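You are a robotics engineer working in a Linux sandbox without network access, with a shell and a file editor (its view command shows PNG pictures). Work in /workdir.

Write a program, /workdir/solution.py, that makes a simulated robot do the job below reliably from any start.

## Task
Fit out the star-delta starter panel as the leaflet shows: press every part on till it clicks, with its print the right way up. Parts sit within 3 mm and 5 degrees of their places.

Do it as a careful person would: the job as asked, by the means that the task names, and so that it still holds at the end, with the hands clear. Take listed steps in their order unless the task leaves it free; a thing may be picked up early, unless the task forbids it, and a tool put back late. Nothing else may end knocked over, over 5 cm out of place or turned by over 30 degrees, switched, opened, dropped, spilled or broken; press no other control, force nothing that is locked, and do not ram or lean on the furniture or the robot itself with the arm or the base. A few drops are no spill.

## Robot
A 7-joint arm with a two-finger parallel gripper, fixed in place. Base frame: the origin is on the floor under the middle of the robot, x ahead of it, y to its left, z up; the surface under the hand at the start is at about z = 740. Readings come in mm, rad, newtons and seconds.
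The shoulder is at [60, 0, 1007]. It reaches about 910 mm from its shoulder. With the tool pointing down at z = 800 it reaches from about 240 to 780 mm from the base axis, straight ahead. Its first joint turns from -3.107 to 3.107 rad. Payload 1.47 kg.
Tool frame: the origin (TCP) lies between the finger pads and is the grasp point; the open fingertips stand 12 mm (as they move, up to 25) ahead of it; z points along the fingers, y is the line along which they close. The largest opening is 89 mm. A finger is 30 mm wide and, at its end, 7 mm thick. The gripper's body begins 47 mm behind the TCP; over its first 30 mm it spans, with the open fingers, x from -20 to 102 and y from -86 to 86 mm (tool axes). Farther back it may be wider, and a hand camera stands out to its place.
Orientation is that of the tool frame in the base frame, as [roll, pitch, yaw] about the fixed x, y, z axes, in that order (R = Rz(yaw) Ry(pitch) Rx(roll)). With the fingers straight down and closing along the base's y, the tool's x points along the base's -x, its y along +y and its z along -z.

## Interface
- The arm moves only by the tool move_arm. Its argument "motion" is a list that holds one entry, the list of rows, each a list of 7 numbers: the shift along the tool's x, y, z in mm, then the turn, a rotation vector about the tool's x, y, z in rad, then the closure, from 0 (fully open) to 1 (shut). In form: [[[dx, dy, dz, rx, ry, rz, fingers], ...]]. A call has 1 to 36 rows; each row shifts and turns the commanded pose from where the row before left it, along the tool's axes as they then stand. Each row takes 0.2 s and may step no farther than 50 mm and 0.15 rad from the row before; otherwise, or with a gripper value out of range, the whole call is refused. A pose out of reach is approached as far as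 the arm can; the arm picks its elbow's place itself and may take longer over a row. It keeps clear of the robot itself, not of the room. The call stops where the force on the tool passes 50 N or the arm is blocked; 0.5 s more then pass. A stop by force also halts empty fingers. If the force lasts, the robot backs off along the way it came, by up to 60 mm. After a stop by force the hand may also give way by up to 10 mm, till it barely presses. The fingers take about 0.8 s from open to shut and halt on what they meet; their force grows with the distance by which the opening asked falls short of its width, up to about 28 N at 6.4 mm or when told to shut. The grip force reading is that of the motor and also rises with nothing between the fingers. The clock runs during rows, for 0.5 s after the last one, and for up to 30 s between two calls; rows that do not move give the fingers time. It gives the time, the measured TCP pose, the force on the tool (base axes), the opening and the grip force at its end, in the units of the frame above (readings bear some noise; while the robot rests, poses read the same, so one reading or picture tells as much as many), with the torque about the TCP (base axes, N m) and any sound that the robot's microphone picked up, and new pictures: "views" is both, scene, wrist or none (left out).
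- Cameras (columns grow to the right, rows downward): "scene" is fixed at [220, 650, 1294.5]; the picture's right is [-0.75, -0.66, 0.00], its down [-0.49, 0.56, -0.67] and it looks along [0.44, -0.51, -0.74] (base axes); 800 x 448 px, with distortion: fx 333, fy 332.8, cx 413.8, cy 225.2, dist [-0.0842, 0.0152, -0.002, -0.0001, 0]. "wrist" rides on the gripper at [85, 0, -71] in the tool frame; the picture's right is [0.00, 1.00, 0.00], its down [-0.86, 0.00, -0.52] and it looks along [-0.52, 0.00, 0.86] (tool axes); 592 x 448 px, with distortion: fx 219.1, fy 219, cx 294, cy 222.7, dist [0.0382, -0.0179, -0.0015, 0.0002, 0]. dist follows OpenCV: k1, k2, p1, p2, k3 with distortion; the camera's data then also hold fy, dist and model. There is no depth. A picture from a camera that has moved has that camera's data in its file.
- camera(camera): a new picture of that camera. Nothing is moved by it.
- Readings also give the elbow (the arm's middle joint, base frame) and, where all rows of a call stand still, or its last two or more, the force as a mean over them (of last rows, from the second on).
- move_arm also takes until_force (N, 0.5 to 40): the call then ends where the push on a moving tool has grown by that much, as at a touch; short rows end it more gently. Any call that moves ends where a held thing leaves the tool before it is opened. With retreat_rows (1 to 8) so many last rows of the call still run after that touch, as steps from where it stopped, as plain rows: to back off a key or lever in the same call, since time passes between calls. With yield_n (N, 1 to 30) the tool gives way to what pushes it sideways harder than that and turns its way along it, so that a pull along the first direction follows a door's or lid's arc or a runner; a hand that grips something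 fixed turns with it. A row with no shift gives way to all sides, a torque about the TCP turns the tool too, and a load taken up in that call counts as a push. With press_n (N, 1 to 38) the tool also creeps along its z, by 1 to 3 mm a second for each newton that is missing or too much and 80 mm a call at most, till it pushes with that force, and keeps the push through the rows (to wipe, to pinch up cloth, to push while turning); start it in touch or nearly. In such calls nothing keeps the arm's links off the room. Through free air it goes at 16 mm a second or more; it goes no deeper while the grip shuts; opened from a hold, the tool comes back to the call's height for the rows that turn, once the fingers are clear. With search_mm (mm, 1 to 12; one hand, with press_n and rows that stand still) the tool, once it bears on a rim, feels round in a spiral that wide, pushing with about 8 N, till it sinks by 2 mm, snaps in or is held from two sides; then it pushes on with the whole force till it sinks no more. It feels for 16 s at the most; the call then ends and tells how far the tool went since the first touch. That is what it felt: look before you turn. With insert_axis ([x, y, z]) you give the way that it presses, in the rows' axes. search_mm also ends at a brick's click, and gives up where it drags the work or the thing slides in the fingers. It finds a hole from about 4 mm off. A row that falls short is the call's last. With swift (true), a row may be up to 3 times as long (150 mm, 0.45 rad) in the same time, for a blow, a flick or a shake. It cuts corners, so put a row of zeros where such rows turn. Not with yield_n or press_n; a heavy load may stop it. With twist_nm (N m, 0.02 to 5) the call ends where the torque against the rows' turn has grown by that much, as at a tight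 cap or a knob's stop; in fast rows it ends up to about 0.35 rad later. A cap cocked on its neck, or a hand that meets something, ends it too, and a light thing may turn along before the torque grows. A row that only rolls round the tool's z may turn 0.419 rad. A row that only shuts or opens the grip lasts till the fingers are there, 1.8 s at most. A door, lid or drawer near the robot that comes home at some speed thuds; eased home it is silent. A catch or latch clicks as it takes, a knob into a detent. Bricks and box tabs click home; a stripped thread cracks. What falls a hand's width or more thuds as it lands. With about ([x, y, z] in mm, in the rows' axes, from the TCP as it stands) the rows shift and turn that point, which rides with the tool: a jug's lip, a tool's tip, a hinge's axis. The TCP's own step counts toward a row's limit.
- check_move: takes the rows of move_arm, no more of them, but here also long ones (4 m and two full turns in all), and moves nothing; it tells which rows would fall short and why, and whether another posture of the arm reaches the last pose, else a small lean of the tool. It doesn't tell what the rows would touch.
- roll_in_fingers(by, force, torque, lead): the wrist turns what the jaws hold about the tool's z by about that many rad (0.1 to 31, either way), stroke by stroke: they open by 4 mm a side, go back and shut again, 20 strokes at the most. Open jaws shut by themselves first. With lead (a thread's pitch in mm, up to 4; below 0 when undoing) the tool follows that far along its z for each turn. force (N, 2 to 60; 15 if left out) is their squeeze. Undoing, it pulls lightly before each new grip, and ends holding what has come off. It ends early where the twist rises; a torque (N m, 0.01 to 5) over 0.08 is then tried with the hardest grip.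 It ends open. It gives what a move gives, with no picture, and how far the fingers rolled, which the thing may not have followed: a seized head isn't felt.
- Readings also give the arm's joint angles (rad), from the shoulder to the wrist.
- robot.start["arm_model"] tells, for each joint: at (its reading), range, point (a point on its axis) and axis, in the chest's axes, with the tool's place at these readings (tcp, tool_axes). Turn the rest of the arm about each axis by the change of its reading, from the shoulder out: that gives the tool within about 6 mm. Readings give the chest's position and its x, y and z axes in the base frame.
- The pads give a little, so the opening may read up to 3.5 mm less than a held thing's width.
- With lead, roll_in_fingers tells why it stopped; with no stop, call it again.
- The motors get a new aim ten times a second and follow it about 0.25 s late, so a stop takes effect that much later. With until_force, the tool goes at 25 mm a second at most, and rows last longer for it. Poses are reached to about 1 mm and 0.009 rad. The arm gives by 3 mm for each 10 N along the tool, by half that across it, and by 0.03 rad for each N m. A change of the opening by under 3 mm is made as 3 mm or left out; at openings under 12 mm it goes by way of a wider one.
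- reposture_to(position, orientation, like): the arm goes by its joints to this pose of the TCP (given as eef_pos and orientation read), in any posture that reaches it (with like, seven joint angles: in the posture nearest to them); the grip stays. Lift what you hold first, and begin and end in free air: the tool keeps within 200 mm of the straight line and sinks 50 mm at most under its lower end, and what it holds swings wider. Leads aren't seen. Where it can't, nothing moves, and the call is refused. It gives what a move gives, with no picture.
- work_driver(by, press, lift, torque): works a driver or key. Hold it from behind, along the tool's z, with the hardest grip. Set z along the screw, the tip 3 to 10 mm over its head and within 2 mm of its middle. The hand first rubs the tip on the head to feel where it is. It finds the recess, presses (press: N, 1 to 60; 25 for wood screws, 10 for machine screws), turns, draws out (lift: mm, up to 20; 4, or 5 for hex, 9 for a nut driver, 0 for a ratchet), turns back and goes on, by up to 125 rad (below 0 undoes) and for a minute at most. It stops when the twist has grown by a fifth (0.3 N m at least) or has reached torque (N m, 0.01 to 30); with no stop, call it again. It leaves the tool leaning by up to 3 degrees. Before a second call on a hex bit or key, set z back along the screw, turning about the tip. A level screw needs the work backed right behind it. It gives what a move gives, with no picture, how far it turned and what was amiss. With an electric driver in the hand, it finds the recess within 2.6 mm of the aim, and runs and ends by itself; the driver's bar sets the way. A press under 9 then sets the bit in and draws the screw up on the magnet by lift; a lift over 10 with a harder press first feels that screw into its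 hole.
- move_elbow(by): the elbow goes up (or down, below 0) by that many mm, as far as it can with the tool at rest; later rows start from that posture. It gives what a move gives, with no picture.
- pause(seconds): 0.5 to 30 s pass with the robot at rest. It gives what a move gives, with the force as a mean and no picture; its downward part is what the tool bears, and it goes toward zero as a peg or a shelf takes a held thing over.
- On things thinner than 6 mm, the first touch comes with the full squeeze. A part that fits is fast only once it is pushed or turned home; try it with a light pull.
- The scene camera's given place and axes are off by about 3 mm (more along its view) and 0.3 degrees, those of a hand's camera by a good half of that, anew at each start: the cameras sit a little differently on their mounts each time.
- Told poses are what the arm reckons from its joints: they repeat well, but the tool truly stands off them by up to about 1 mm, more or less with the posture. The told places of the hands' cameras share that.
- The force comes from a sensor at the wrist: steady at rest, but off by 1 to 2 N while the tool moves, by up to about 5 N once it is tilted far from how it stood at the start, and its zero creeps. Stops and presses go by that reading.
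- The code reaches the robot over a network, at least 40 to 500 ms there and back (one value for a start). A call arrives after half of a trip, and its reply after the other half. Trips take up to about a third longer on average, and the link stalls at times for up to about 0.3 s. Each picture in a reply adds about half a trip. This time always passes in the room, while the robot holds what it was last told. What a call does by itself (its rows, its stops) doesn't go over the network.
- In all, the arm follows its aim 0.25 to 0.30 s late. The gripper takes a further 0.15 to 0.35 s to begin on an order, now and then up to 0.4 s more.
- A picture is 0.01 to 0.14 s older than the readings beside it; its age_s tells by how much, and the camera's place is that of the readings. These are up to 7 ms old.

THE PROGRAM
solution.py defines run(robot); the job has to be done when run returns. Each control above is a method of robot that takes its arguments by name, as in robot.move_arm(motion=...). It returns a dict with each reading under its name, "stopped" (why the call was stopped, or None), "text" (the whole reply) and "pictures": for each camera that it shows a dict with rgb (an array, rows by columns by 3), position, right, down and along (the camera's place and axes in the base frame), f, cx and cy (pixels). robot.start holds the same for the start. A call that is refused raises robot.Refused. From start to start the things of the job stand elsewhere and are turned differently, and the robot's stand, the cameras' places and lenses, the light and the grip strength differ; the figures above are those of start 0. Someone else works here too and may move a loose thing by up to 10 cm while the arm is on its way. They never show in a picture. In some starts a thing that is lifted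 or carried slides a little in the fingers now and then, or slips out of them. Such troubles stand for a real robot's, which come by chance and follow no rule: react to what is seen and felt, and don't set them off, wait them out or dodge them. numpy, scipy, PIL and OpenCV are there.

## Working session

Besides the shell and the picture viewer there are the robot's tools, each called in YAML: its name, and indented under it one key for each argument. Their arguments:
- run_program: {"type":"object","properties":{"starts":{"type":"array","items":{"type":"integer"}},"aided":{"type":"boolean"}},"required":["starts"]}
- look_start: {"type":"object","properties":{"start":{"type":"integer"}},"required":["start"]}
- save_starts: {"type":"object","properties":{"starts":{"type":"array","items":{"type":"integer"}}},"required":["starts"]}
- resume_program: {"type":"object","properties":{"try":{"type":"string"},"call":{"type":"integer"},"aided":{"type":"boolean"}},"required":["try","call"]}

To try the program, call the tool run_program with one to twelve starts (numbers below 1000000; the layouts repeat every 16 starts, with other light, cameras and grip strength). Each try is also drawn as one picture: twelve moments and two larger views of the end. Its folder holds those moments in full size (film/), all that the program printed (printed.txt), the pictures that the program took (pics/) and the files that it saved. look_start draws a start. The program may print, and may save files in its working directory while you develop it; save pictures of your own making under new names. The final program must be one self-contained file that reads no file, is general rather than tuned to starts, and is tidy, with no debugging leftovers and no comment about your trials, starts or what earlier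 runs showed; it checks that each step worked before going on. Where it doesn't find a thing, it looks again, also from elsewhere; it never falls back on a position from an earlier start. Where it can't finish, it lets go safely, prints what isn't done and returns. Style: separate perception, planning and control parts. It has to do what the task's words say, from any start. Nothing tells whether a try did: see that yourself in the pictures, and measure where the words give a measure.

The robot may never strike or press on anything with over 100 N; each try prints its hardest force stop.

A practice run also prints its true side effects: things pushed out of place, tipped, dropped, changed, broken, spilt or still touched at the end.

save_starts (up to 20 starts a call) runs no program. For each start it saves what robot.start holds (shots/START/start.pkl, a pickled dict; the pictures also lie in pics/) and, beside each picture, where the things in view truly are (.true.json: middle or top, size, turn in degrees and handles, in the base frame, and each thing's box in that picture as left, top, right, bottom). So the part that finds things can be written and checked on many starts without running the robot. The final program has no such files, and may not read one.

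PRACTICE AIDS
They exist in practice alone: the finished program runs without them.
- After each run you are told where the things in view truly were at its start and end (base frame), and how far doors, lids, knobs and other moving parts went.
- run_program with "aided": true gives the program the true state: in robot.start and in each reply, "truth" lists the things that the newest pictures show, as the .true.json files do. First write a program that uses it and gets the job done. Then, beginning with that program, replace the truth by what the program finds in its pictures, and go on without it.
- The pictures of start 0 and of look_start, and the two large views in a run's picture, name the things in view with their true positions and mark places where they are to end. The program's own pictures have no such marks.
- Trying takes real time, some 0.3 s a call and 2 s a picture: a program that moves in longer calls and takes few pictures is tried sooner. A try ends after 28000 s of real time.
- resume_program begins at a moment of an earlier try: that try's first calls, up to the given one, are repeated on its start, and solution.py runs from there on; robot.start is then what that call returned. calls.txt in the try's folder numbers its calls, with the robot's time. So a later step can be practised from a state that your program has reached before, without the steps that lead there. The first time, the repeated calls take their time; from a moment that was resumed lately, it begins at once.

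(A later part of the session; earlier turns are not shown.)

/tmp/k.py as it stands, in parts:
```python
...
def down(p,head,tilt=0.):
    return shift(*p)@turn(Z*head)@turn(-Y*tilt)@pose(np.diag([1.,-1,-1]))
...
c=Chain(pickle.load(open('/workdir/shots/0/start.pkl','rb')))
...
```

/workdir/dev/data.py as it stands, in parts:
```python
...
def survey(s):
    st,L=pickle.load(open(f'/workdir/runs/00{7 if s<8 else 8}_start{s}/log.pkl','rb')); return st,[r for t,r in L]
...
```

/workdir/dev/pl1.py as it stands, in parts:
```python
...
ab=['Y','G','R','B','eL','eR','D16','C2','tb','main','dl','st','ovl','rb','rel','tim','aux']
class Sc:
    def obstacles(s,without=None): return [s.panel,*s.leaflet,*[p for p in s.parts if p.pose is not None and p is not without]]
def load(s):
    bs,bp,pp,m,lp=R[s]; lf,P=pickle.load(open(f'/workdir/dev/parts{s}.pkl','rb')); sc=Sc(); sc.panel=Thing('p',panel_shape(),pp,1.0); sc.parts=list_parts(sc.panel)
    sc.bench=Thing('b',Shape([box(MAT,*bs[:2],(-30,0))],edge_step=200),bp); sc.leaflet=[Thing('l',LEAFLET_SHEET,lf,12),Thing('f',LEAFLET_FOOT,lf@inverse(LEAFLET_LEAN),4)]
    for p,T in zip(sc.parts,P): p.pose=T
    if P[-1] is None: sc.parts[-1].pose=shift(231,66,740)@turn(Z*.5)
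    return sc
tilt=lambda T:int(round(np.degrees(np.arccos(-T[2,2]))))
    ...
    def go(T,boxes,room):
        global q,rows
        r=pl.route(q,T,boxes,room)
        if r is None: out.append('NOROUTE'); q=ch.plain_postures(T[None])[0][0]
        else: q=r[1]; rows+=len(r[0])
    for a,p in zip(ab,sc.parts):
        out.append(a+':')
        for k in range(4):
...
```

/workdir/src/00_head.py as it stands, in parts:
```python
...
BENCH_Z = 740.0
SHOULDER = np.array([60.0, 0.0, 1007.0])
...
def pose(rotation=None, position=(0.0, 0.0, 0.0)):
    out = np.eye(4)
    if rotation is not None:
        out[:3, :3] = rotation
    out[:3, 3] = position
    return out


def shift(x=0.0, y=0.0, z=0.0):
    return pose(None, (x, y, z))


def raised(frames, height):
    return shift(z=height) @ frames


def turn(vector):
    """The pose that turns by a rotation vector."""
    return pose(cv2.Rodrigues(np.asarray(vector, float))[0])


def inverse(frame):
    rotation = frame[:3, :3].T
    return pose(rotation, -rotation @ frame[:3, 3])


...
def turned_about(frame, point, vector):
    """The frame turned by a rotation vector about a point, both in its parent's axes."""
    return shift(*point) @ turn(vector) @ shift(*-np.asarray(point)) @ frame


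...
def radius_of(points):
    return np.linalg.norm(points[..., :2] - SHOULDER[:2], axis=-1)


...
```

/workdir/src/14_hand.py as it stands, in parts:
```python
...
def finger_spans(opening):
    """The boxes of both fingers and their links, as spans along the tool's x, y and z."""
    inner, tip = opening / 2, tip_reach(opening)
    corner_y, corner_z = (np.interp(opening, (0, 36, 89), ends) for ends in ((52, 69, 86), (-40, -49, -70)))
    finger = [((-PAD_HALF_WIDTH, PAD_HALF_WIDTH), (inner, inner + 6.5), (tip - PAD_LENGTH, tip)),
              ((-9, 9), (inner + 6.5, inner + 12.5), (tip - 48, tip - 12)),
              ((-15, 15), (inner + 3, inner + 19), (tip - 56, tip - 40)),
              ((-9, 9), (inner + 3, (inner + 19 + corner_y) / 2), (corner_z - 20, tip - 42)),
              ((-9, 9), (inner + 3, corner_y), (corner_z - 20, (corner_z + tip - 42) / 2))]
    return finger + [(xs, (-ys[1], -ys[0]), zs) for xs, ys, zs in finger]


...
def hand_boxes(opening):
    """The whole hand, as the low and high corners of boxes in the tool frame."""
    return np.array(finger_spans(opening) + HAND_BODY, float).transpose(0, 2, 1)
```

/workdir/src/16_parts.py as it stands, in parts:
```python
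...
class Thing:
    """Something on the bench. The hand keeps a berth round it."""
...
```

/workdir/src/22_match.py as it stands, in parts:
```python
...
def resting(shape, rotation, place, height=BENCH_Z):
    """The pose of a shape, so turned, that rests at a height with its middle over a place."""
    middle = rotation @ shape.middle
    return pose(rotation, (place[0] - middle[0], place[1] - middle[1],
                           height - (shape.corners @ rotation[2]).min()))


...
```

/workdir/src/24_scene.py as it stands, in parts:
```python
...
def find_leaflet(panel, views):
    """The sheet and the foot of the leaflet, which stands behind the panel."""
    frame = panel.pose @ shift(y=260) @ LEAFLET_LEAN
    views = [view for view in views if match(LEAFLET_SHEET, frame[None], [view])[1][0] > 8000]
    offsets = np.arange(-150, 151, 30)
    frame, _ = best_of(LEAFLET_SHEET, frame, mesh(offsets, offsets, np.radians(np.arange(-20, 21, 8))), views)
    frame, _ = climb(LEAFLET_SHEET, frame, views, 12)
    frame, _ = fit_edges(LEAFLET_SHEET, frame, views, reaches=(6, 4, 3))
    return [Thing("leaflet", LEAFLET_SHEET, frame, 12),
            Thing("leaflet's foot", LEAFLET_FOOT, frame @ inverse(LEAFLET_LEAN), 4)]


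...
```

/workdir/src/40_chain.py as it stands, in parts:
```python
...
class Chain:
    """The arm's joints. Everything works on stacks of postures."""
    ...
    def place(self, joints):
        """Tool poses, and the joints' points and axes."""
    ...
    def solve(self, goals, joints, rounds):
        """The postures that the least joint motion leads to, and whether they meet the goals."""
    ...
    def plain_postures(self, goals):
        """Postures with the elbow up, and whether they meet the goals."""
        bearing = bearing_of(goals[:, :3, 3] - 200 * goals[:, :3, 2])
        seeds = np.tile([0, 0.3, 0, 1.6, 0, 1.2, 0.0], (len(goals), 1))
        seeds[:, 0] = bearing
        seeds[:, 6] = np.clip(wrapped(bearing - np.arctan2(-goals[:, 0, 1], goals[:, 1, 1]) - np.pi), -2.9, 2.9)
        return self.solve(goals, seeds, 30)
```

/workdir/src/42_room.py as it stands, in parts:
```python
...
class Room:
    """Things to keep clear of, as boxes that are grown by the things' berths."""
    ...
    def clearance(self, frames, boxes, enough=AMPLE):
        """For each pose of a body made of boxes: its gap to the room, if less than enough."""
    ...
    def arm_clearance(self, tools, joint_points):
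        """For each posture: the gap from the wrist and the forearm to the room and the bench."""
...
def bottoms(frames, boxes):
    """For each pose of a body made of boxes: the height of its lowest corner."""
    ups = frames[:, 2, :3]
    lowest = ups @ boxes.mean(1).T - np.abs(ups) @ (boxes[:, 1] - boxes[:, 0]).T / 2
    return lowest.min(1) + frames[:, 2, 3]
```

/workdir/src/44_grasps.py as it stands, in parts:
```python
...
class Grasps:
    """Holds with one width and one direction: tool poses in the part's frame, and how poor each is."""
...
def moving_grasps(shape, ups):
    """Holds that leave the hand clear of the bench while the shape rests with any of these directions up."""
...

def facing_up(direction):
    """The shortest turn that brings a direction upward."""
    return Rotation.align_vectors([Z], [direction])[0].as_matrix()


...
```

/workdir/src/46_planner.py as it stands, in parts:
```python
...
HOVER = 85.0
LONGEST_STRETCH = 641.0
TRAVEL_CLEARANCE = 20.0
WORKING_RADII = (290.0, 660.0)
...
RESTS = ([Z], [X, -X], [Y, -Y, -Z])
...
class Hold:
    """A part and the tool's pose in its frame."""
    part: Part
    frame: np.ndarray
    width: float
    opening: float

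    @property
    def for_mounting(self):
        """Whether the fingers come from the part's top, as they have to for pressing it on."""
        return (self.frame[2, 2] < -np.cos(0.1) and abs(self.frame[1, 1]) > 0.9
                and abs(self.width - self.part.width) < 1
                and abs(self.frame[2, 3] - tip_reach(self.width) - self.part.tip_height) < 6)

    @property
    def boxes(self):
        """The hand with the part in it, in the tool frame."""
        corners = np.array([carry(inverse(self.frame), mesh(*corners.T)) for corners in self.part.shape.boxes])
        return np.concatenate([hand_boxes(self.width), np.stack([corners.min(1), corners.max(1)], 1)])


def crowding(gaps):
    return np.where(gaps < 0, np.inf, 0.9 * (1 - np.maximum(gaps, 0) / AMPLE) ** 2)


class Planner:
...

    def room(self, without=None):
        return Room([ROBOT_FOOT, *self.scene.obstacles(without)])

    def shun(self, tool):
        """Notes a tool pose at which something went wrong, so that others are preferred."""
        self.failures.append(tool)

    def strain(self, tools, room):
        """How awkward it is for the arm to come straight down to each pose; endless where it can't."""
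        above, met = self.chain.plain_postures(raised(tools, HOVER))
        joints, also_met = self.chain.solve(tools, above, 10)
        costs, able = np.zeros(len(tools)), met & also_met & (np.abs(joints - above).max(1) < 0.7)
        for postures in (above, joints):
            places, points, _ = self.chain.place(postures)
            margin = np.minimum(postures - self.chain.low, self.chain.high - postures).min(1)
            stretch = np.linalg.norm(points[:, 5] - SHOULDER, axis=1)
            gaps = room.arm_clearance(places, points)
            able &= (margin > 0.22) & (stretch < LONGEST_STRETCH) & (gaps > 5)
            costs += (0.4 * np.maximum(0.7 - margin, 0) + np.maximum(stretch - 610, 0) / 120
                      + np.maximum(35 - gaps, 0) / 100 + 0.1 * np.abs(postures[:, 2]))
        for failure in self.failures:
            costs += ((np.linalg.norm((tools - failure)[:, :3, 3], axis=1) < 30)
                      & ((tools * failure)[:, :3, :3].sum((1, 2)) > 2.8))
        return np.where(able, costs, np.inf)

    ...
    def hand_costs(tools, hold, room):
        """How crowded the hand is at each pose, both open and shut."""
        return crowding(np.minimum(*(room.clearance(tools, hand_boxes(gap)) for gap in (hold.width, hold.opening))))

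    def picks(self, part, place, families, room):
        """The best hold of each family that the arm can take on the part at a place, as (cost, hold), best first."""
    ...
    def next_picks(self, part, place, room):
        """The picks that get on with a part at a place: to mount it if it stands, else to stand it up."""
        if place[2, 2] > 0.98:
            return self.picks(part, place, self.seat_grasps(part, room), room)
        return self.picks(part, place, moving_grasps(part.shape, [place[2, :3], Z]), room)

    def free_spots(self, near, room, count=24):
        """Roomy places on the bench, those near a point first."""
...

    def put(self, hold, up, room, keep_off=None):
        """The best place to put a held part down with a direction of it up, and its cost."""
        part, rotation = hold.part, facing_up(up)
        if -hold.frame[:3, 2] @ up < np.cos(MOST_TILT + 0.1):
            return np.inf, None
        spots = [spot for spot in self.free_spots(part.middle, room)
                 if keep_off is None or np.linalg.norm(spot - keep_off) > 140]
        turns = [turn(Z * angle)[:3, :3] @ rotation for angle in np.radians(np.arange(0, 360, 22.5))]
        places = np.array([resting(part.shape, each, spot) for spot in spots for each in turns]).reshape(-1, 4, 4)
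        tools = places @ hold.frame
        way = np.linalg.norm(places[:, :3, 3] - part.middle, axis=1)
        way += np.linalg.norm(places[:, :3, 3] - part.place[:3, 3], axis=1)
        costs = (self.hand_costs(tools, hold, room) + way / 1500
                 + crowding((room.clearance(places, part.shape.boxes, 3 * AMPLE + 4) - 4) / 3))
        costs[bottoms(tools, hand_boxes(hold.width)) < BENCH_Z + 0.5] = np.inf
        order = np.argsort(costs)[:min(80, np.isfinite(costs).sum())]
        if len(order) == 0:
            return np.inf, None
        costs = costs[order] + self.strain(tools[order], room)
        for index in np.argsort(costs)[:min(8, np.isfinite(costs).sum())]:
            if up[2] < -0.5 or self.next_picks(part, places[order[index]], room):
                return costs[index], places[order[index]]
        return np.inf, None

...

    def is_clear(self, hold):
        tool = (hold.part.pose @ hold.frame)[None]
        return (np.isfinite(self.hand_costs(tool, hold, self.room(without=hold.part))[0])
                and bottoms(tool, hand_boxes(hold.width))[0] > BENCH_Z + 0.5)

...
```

```bash
cd /workdir && cat > dev/pl2.py <<'EOF'
__name__='x'
exec(open('/workdir/dev/pl1.py').read())
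st,_=survey(0); ch=Chain(st)
for s,i in ((4,14),(9,13),(0,16),(13,4)):
    sc=load(s); pl=Planner(ch,sc)
    for p in sc.parts[:i]: p.pose=p.place; p.berth=.3
    p=sc.parts[i]; room=pl.room(p); print(s,p.name,'r',radius_of(p.middle).round())
    for g in moving_grasps(p.shape,[p.pose[2,:3]]):
        T=p.pose@g.frames; c=np.minimum(room.clearance(T,hand_boxes(g.width)),room.clearance(T,hand_boxes(g.opening))); k=c.argmax()
        qa,m=ch.plain_postures(raised(T[k:k+1],HOVER)); q,m2=ch.solve(T[k:k+1],qa,10); pl_,pt,_=ch.place(q); pa,pta,_=ch.place(qa)
        if m[0] and m2[0] and c[k]>-12 and (s!=13 or c[k]>-1): print('  ','xyz'[np.abs(g.frames[0,:3,1]).argmax()],g.width,tilt(T[k]),'gap',c[k].round(1),'arm',room.arm_clearance(pl_,pt).round(),'str',np.linalg.norm(pt[0,5]-SHOULDER).round(),np.linalg.norm(pta[0,5]-SHOULDER).round(),q[0],qa[0],pl.strain(T[k:k+1],room))
EOF
python dev/pl2.py
```

```text
4 plug-in relay r 815.0
   z 42.0 30 gap -11.4 arm [63.] str 648.0 646.0 [-0.85  1.41  0.13  0.52  0.22  0.78  2.44] [-0.85  1.25  0.11  0.57  0.21  0.89  2.47] [inf]
   z 42.0 30 gap -11.9 arm [64.] str 647.0 646.0 [-0.85  1.39  0.13  0.55  0.22  0.77 -0.71] [-0.85  1.24  0.11  0.6   0.22  0.87 -0.67] [inf]
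9 relay base r 824.0
   x 29.8 60 gap -8.9 arm [68.] str 618.0 605.0 [-1.03  1.39  0.78  1.02  0.62  0.09 -1.59] [-1.04  1.17  0.69  1.14  0.64  0.12 -1.45] [0.23]
   x 29.8 50 gap -5.5 arm [67.] str 628.0 618.0 [-0.87  1.32  0.44  0.91  0.47  0.26 -1.15] [-0.87  1.12  0.38  1.02  0.47  0.33 -1.05] [0.3]
   x 29.8 40 gap -6.1 arm [64.] str 641.0 635.0 [-0.76  1.35  0.23  0.71  0.32  0.51  2.3 ] [-0.77  1.17  0.2   0.81  0.32  0.59  2.35] [0.51]
   x 29.8 40 gap -6.2 arm [64.] str 640.0 635.0 [-0.76  1.35  0.23  0.72  0.33  0.51 -0.85] [-0.77  1.17  0.2   0.81  0.32  0.59 -0.79] [0.5]
0 auxiliary block r 183.0
   x 44.0 50 gap -2.3 arm [-13.] str 204.0 205.0 [ 1.13 -0.08  0.02  2.92 -0.77  1.07 -0.27] [ 1.19 -0.47  0.04  2.92 -0.61  1.39 -0.52] [inf]
   x 44.0 50 gap 1.3 arm [12.] str 226.0 224.0 [ 1.25  0.04 -0.    2.85 -0.71  1.06  2.93] [ 1.28 -0.33  0.02  2.85 -0.57  1.36  2.71] [inf]
   x 44.0 40 gap 4.5 arm [-39.] str 166.0 169.0 [ 0.85 -0.24  0.08  3.05 -0.86  0.86 -0.41] [ 0.98 -0.69  0.05  3.04 -0.6   1.24 -0.73] [inf]
   x 44.0 40 gap 4.3 arm [-38.] str 166.0 169.0 [ 0.85 -0.24  0.07  3.05 -0.86  0.86  2.74] [ 0.98 -0.69  0.05  3.04 -0.6   1.24  2.41] [inf]
   x 44.0 30 gap 12.0 arm [-16.] str 177.0 202.0 [-0.08 -0.37 -0.04  3.01  0.54  0.89 -2.61] [-0.15 -0.7  -0.03  2.93  0.4   1.27 -2.43] [inf]
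   x 44.0 30 gap 5.9 arm [-16.] str 176.0 202.0 [-0.07 -0.37 -0.04  3.02  0.54  0.89  0.54] [-0.15 -0.7  -0.03  2.93  0.4   1.28  0.71] [inf]
   x 44.0 40 gap 11.2 arm [-7.] str 204.0 220.0 [-0.2  -0.2  -0.01  2.92  0.61  1.01 -2.77] [-0.25 -0.53 -0.02  2.87  0.48  1.36 -2.58] [inf]
   x 44.0 40 gap 2.6 arm [-13.] str 194.0 201.0 [-0.1  -0.15 -0.03  2.96  0.7   0.92  0.34] [-0.18 -0.53 -0.03  2.93  0.52  1.28  0.58] [inf]
   x 44.0 50 gap 2.2 arm [17.] str 235.0 239.0 [-0.31  0.01  0.01  2.82  0.63  1.11 -2.9 ] [-0.34 -0.33 -0.01  2.8   0.53  1.42 -2.72] [inf]
   x 44.0 50 gap -1.2 arm [18.] str 239.0 245.0 [-0.33 -0.    0.01  2.8   0.61  1.14  0.25] [-0.36 -0.33 -0.01  2.78  0.52  1.44  0.43] [0.57]
13 left end stop r 556.0
   z 36.5 30 gap 10.7 arm [89.] str 584.0 591.0 [ 0.93  0.88 -0.05  1.31 -0.29  1.38  2.57] [ 0.93  0.77 -0.05  1.25 -0.29  1.54  2.53] [0.17]
   z 36.5 30 gap 3.4 arm [90.] str 425.0 420.0 [ 0.43  0.49  0.27  2.12  0.93  0.36 -1.77] [ 0.46  0.28  0.21  2.14  0.77  0.52 -1.56] [0.05]
```

```bash
cd /workdir && cat > dev/sub.py <<'EOF'
def sub(f,a,b,n=1):
    f='/workdir/src/'+[x for x in __import__('os').listdir('/workdir/src') if x.startswith(f)][0]
    s=open(f).read(); assert a in s,(f,a); open(f,'w').write(s.replace(a,b,n))
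EOF
python - <<'EOF'
exec(open('/workdir/dev/sub.py').read())
sub('14','''    corner_y, corner_z = (np.interp(opening, (0, 36, 89), ends) for ends in ((52, 69, 86), (-40, -49, -70)))
''','''    corner = [np.interp(opening, (0, 36, 89), ends) for ends in ((52, 69, 86), (-40, -49, -70))]
    link = np.linspace((inner + 19, tip - 46), corner, 4)
''')
sub('14','''              ((-9, 9), (inner + 3, (inner + 19 + corner_y) / 2), (corner_z - 20, tip - 42)),
              ((-9, 9), (inner + 3, corner_y), (corner_z - 20, (corner_z + tip - 42) / 2))]
''','''              *[((-9, 9), (inner + 3, y), (corner[1] - 20, z)) for (_, z), (y, _) in itertools.pairwise(link)]]
''')
sub('46','''            margin = np.minimum(postures - self.chain.low, self.chain.high - postures).min(1)
''','''            margin = (np.minimum(postures - self.chain.low, self.chain.high - postures) - JOINT_MARGINS).min(1)
''')
sub('46','able &= (margin > 0.22)','able &= (margin > 0)')
sub('46','np.maximum(0.7 - margin, 0)','np.maximum(0.5 - margin, 0)')
sub('46','LONGEST_STRETCH = 641.0\n','LONGEST_STRETCH = 644.0\nJOINT_MARGINS = np.array([0.2, 0.15, 0.2, 0.12, 0.2, 0.15, 0.2])\n')
sub('24','LEAFLET_SHEET, frame, 12)','LEAFLET_SHEET, frame, 4)')
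sub('24','inverse(LEAFLET_LEAN), 4)','inverse(LEAFLET_LEAN), 2)')
EOF
sed -i "s/LEAFLET_SHEET,lf,12)/LEAFLET_SHEET,lf,4)/; s/inverse(LEAFLET_LEAN),4)/inverse(LEAFLET_LEAN),2)/" dev/pl1.py; python dev/pl2.py | cut -c1-200 | head -24;  python dev/pl1.py 4 9 13 2
```

```text
4 plug-in relay r 815.0
   z 42.0 60 gap -11.0 arm [58.] str 603.0 590.0 [-1.24  1.33  0.82  1.16  0.74  0.07 -1.75] [-1.24  1.11  0.73  1.26  0.76  0.12 -1.6 ] [0.16]
   z 42.0 50 gap -8.9 arm [66.] str 611.0 601.0 [-1.07  1.23  0.49  1.09  0.55  0.21 -1.29] [-1.06  1.04  0.43  1.17  0.55  0.29 -1.17] [0.1]
   z 42.0 40 gap -5.7 arm [82.] str 626.0 621.0 [-0.93  1.24  0.26  0.93  0.38  0.43  2.19] [-0.93  1.07  0.22  0.99  0.37  0.53  2.27] [0.28]
   z 42.0 40 gap -7.7 arm [86.] str 622.0 616.0 [-0.95  1.22  0.27  0.98  0.39  0.41 -0.97] [-0.94  1.05  0.23  1.04  0.37  0.51 -0.89] [0.2]
   z 42.0 30 gap -2.3 arm [74.] str 648.0 646.0 [-0.85  1.41  0.13  0.52  0.22  0.78  2.44] [-0.85  1.25  0.11  0.57  0.21  0.89  2.47] [inf]
   z 42.0 30 gap -2.9 arm [75.] str 647.0 646.0 [-0.85  1.39  0.13  0.55  0.22  0.77 -0.71] [-0.85  1.24  0.11  0.6   0.22  0.87 -0.67] [inf]
9 relay base r 824.0
   x 29.8 60 gap -0.1 arm [79.] str 618.0 605.0 [-1.03  1.39  0.78  1.02  0.62  0.09 -1.59] [-1.04  1.17  0.69  1.14  0.64  0.12 -1.45] [0.22]
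   x 29.8 50 gap -8.2 arm [106.] str 596.0 587.0 [-0.99  1.15  0.52  1.22  0.6   0.16  1.82] [-0.97  0.96  0.44  1.28  0.58  0.25  1.95] [0.1]
   x 29.8 50 gap 3.3 arm [78.] str 628.0 618.0 [-0.87  1.32  0.44  0.91  0.47  0.26 -1.15] [-0.87  1.12  0.38  1.02  0.47  0.33 -1.05] [0.3]
   x 29.8 40 gap 2.7 arm [75.] str 641.0 635.0 [-0.76  1.35  0.23  0.71  0.32  0.51  2.3 ] [-0.77  1.17  0.2   0.81  0.32  0.59  2.35] [0.51]
   x 29.8 40 gap 2.5 arm [75.] str 640.0 635.0 [-0.76  1.35  0.23  0.72  0.33  0.51 -0.85] [-0.77  1.17  0.2   0.81  0.32  0.59 -0.79] [0.5]
0 auxiliary block r 183.0
   x 44.0 50 gap -2.3 arm [-13.] str 204.0 205.0 [ 1.13 -0.08  0.02  2.92 -0.77  1.07 -0.27] [ 1.19 -0.47  0.04  2.92 -0.61  1.39 -0.52] [inf]
   x 44.0 50 gap 5.6 arm [12.] str 226.0 224.0 [ 1.25  0.04 -0.    2.85 -0.71  1.06  2.93] [ 1.28 -0.33  0.02  2.85 -0.57  1.36  2.71] [inf]
   x 44.0 40 gap 4.5 arm [-39.] str 166.0 169.0 [ 0.85 -0.24  0.08  3.05 -0.86  0.86 -0.41] [ 0.98 -0.69  0.05  3.04 -0.6   1.24 -0.73] [inf]
   x 44.0 40 gap 4.3 arm [-38.] str 166.0 169.0 [ 0.85 -0.24  0.07  3.05 -0.86  0.86  2.74] [ 0.98 -0.69  0.05  3.04 -0.6   1.24  2.41] [inf]
   x 44.0 30 gap 12.0 arm [-19.] str 176.0 198.0 [-0.06 -0.34 -0.04  3.02  0.56  0.86 -2.62] [-0.14 -0.69 -0.03  2.94  0.41  1.25 -2.43] [inf]
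   x 44.0 30 gap 5.9 arm [-16.] str 176.0 202.0 [-0.07 -0.37 -0.04  3.02  0.54  0.89  0.54] [-0.15 -0.7  -0.03  2.93  0.4   1.28  0.71] [inf]
   x 44.0 40 gap 11.2 arm [-9.] str 201.0 214.0 [-0.17 -0.18 -0.02  2.93  0.63  0.98 -2.78] [-0.23 -0.53 -0.03  2.89  0.49  1.33 -2.57] [inf]
   x 44.0 40 gap 2.6 arm [-13.] str 194.0 201.0 [-0.1  -0.15 -0.03  2.96  0.7   0.92  0.34] [-0.18 -0.53 -0.03  2.93  0.52  1.28  0.58] [inf]
   x 44.0 50 gap 2.7 arm [17.] str 235.0 239.0 [-0.31  0.01  0.01  2.82  0.63  1.11 -2.9 ] [-0.34 -0.33 -0.01  2.8   0.53  1.42 -2.72] [inf]
   x 44.0 50 gap -1.2 arm [18.] str 239.0 245.0 [-0.33 -0.    0.01  2.8   0.61  1.14  0.25] [-0.36 -0.33 -0.01  2.78  0.52  1.44  0.43] [0.51]
4 11 s 34 moves 1270 rows Y:[y58 40>50] G:[y58 40>40][y58 30>60]+8 R:[y58 40>50]+8 B:[y58 30>60]+8 eL:[y36 10>10][y36 40>50]-8 eR:[y52 20>20][y36 40>50]+8 D16:[y80 30>60] C2: tb: main:[y75 0>0][y75 30>60] dl:[y75 30>60] st: ovl:[z64 50>50][y70 40>50] rb: rel: FAIL tim:[y48 0>0][y48 50>40] aux:[x44 30>30]
9 11 s 37 moves 1243 rows Y:[y58 50>40] G:[y58 0>0][y58 30>60]+8 R:[y58 0>0][y40 40>50]+8 B:[y40 40>50]+8 eL:[y52 0>0][y36 60>30]-8 eR:[y36 40>50]+8 D16:[y80 40>50] C2: tb: main:[y75 40>50] dl:[y75 30>60] st:[y75 0>0][y75 40>50] ovl:[y70 10>10][y70 30>60] rb:[x30 50>50] rel:[y28 40>50] tim:[y48 40>50] aux:[x44 30>30]
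13 9 s 32 moves 1256 rows Y:[y58 0>0][y58 40>50] G:[y58 40>50]+8 R:[y58 30>60]+8 B:[y40 40>50]+8 eL: FAIL eR:[y52 0>0][y36 40>50]+8 D16:[y80 40>50] C2: tb: main:[y75 40>50] dl:[y75 10>10][y75 40>50] st:[y75 30>60] ovl:[y70 0>0][y70 40>50] rb: rel:[y28 30>60] tim:[y48 40>50] aux:
2 7 s 37 moves 1406 rows Y:[y58 40>50] G:[y40 40>50]+8 R:[y58 10>10][y40 40>50]+8 B:[y58 10>10][y40 40>50]+8 eL:[y52 0>0][y36 40>50]-8 eR:[y52 0>0][y36 40>50]+8 D16:[y80 30>60] C2: tb:[x40 30>30] main:[y75 40>50] dl:[y75 40>50] st:[y75 40>50] ovl:[y70 40>50] rb:[x30 20>20] rel:[y28 40>50] tim:[y48 40>50] aux:[y40 40>40]
```

```bash
cd /workdir && python - <<'EOF'
exec(open('/workdir/dev/sub.py').read())
sub('44','''def facing_up(direction):''','''def skewed(families, shape, up, angle):
    """The holds turned about the upward direction, so that the pads take the shape by two corners."""
    for grasps in families:
        frames = shift(*2 * up) @ turned_about(grasps.frames, shape.middle, up * angle)
        closing = frames[0, :3, 1]
        span = shape.corners @ closing
        frames[:, :3, 3] += np.outer((span.min() + span.max()) / 2 - frames[:, :3, 3] @ closing, closing)
        if np.ptp(span) < WIDEST_HOLD:
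            yield Grasps(frames, round(float(np.ptp(span)), 1), grasps.costs)


def facing_up(direction):''')
sub('46','''    """A part and the tool's pose in its frame."""
    part: Part
    frame: np.ndarray
    width: float
    opening: float
''','''    """A part, the tool's pose in its frame, and its direction that is to be up when it is put down."""
    part: Part
    frame: np.ndarray
    width: float
    opening: float
    up: np.ndarray = None
    keep_off: np.ndarray = None

    @property
    def square(self):
        """Whether the pads lie flat on two faces."""
        return np.abs(self.frame[:3, 1]).max() > 0.99
''')
sub('46','''    def room(self, without=None):
        return Room([ROBOT_FOOT, *self.scene.obstacles(without)])
''','''    def room(self, without=None):
        return Room([ROBOT_FOOT, *self.scene.obstacles(without)])

    def future(self, without):
        """The other parts as they will stand on the panel."""
        return [Thing(part.name, part.shape, part.place) for part in self.scene.parts
                if part is not without and part.host is self.scene.panel]
''')
s=open('src/46_planner.py').read()
a=s.index('    def put(self'); b=s.index('    def is_clear')
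s=s[:a]+'''    def put(self, hold):
        """The cost of the best place to put a held part down, and that place.

        A part that is moved out of its turn keeps off a point, and off the room that the other parts will need.
        """
        part, rotation = hold.part, facing_up(hold.up)
        room = self.room(without=part)
        spots = self.free_spots(part.middle, room)
        if hold.keep_off is not None:
            room = Room([ROBOT_FOOT, *self.scene.obstacles(part), *self.future(part)])
            spots = [spot for spot in self.free_spots(part.middle, room, 40)
                     if np.linalg.norm(spot - hold.keep_off) > 140]
        turns = [turn(Z * angle)[:3, :3] @ rotation for angle in np.radians(np.arange(0, 360, 22.5))]
        places = np.array([resting(part.shape, each, spot) for spot in spots for each in turns]).reshape(-1, 4, 4)
        tools = places @ hold.frame
        way = np.linalg.norm(places[:, :3, 3] - part.middle, axis=1)
        way += np.linalg.norm(places[:, :3, 3] - self.scene.panel.pose[:3, 3], axis=1)
        costs = (self.hand_costs(tools, hold, room) + way / 1500
                 + crowding((room.clearance(places, part.shape.boxes, 3 * AMPLE + 4) - 4) / 3))
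        costs[bottoms(tools, hand_boxes(hold.width)) < BENCH_Z - 1] = np.inf
        order = np.argsort(costs)[:min(80, np.isfinite(costs).sum())]
        if len(order) == 0:
            return np.inf, None
        costs = costs[order] + self.strain(tools[order], room)
        for index in np.argsort(costs)[:min(8, np.isfinite(costs).sum())]:
            if hold.up[2] < -0.5 or self.next_picks(part, places[order[index]], room):
                return costs[index], places[order[index]]
        return np.inf, None

    def hold_to_move(self, part, keep_off=None):
        """A hold by which the part can be stood up, or else be brought to a better place."""
        room, now = self.room(without=part), part.pose[2, :3]
        same = np.round(now) if np.abs(now).max() > 0.98 else None
        tiers = [[(up, moving_grasps(part.shape, [now, up])) for up in ups] for ups in RESTS]
        if same is not None:
            tiers.append([(same, skewed(moving_grasps(part.shape, [now]), part.shape, now, angle))
                          for angle in (0.3, -0.3)])
        for tier in tiers:
            plans = []
            for up, families in tier:
                for cost, hold in self.picks(part, part.pose, families, room):
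                    if len(plans) >= 3 or plans and cost + 0.4 > min(total for total, _ in plans):
                        break
                    hold.up, hold.keep_off = up, keep_off
                    put_cost, place = self.put(hold)
                    if place is not None:
                        plans.append((cost + put_cost, hold))
            if plans:
                return min(plans, key=lambda plan: plan[0])[1]
        return None

    def next_hold(self, part):
        """The hold that gets on with a part: to mount it, to move it, or to move a neighbour out of its way."""
        for _, hold in self.next_picks(part, part.pose, self.room(without=part)) if part.upright else []:
            hold.up = Z
            return hold
        neighbours = sorted((other for other in self.scene.loose if other is not part),
                            key=lambda other: np.linalg.norm(other.middle - part.middle))
        holds = itertools.chain([self.hold_to_move(part)],
                                (self.hold_to_move(other, part.middle) for other in neighbours[:3]))
        return next((hold for hold in holds if hold is not None), None)

    def would_be_cut_off(self, part):
        """Whether the hand could no longer get at a part once the panel is full."""
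        room = Room([ROBOT_FOOT, self.scene.panel, *self.future(part)])
        return not (self.next_picks(part, part.pose, room)
                    or self.picks(part, part.pose, moving_grasps(part.shape, [part.pose[2, :3]]), room))

'''+s[b:]
open('src/46_planner.py','w').write(s)
s=open('dev/pl1.py').read()
s=s.replace("class Sc:\n","class Sc:\n    loose=property(lambda s:[p for p in s.parts if not p.mounted])\n")
a=s.index("    for a,p in zip(ab,sc.parts):\n        out.append")
s=s[:a]+'''    def do(h,m):
        global n
        p=h.part; go(raised(p.pose@h.frame,HOVER),hand_boxes(h.opening),pl.room()); n+=1
        T=p.place if m else pl.put(h)[1]
        if not m: out[-1]+=f"[{ab[sc.parts.index(p)]+' ' if h.keep_off is not None else ''}{'xyz'[np.abs(h.frame[:3,1]).argmax()]}{'' if h.square else '~'}{h.width:.0f} {tilt(p.pose@h.frame)}>{tilt(T@h.frame)}]"
        go(raised(T@h.frame,HOVER),h.boxes,pl.room(p)); p.pose=T
    out.append('')
    for p in sc.parts:
        if pl.would_be_cut_off(p):
            h=pl.hold_to_move(p,p.middle)
            if h is None: out.append('EARLYFAIL '+p.name)
            else: do(h,False)
    for a,p in zip(ab,sc.parts):
        out.append(a+':')
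        for k in range(5):
            h=pl.next_hold(p)
            if h is None: out.append('FAIL'); break
            m=h.part is p and h.for_mounting and h.keep_off is None and np.isfinite(pl.strain((p.pose@h.frame)[None],pl.room(p))[0]); do(h,m)
            if m: break
        else: out.append('LOOP')
        p.pose=p.place; p.berth=.3; p.mounted=True
    print(s,round(time.time()-t0),'s',n,'moves',rows,'rows',' '.join(o for o in out if o.count('[')!=1 and not o.endswith(':') or o.startswith('[')),flush=True)
'''
open('dev/pl1.py','w').write(s)
EOF
(python dev/pl1.py 0 1 2 3 4 5 6 7 > /tmp/a.txt & python dev/pl1.py 8 9 10 11 12 13 14 15 > /tmp/b.txt; wait); cat /tmp/a.txt /tmp/b.txt
```

```text
0 8 s 32 moves 1143 rows [aux y40 30>60] B:[y58 0>0][y58 30>60] eR:[z36 30>30][y36 40>50]
1 8 s 32 moves 1261 rows  eR:[y52 10>10][y36 40>50] tim:[y48 0>0][y48 50>40]
2 9 s 37 moves 1301 rows  R:[y58 10>10][y58 40>50] B:[y58 10>10][y40 40>50] eL:[y52 20>20][y36 40>50] eR:[y52 0>0][y36 40>50]
3 16 s 37 moves 1277 rows  G:[y58 40>40][y58 40>50] eL:[y52 0>0][y36 40>50] eR:[y36 0>0][y36 40>50] D16:[y80 10>10][y80 30>60] st:[y75 10>10][y75 40>50] rel:[y28 0>0][y28 40>50]
4 23 s 37 moves 1318 rows  G:[y58 40>40][y58 30>60] eL:[y52 0>0][y36 40>50] eR:[y52 20>20][y36 40>50] main:[y75 0>0][y75 40>50] ovl:[z64 50>50][y70 40>50] rel:[z~47 60>60][y28 40>50] tim:[y48 0>0][y48 50>40]
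5 7 s 32 moves 1140 rows  eL:[y36 20>20][y36 60>30] eR:[y52 0>0][y36 40>50]
6 10 s 35 moves 1193 rows [G y58 30>30] eL:[y52 30>30][y36 40>50] eR:[y52 0>0][y36 40>50] rel:[z42 20>20][y28 50>40]
7 22 s 35 moves 1319 rows  R:[y58 0>0][y58 30>60] eR:[y52 0>0][y36 40>50] D16:[z69 40>40][y80 40>50] main:[y75 20>20][y75 40>50]
8 16 s 37 moves 1279 rows  G:[y58 10>10][y58 40>50] R:[y58 20>20][y40 50>40] eL:[y52 0>0][y36 40>50] dl:[y75 0>0][y75 40>50] st:[y75 0>0][y75 40>50] ovl:[z64 50>50][y70 40>50]
9 12 s 37 moves 1351 rows  G:[y58 0>0][y58 30>60] R:[y58 0>0][y40 40>50] eL:[y52 0>0][y36 60>30] st:[y75 0>0][y75 40>50] ovl:[y70 10>10][y70 40>50]
10 8 s 34 moves 1241 rows  R:[y58 20>20][y58 40>50] eL:[y36 0>0][y36 40>50] eR:[y52 0>0][y36 40>50] rel:[z42 40>40][y28 50>40]
11 17 s 34 moves 1322 rows  R:[y58 10>10][y58 30>60] eR:[y52 10>10][y36 40>50] D16:[y80 0>0][y80 40>50]
12 11 s 29 moves 1146 rows  D16:[y80 10>10][y80 40>50]
13 14 s 35 moves 1383 rows  Y:[y58 0>0][y58 40>50] eL:[D16 y80 40>50][y36 0>0][y36 40>50] eR:[y52 0>0][y36 40>50] dl:[y75 10>10][y75 40>50] ovl:[y70 0>0][y70 40>50]
14 13 s 36 moves 1383 rows  G:[y58 0>0][y40 40>50] R:[y58 0>0][y40 40>50] eL:[y52 0>0][y36 40>50] st:[z80 20>20][y75 40>50] ovl:[y70 40>40][y70 40>50]
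15 13 s 34 moves 1118 rows  Y:[y58 10>10][y58 50>40] G:[y58 20>20][y40 50>40] B:[z48 40>40][y58 40>50] ovl:[y70 0>0][y70 40>50]
```

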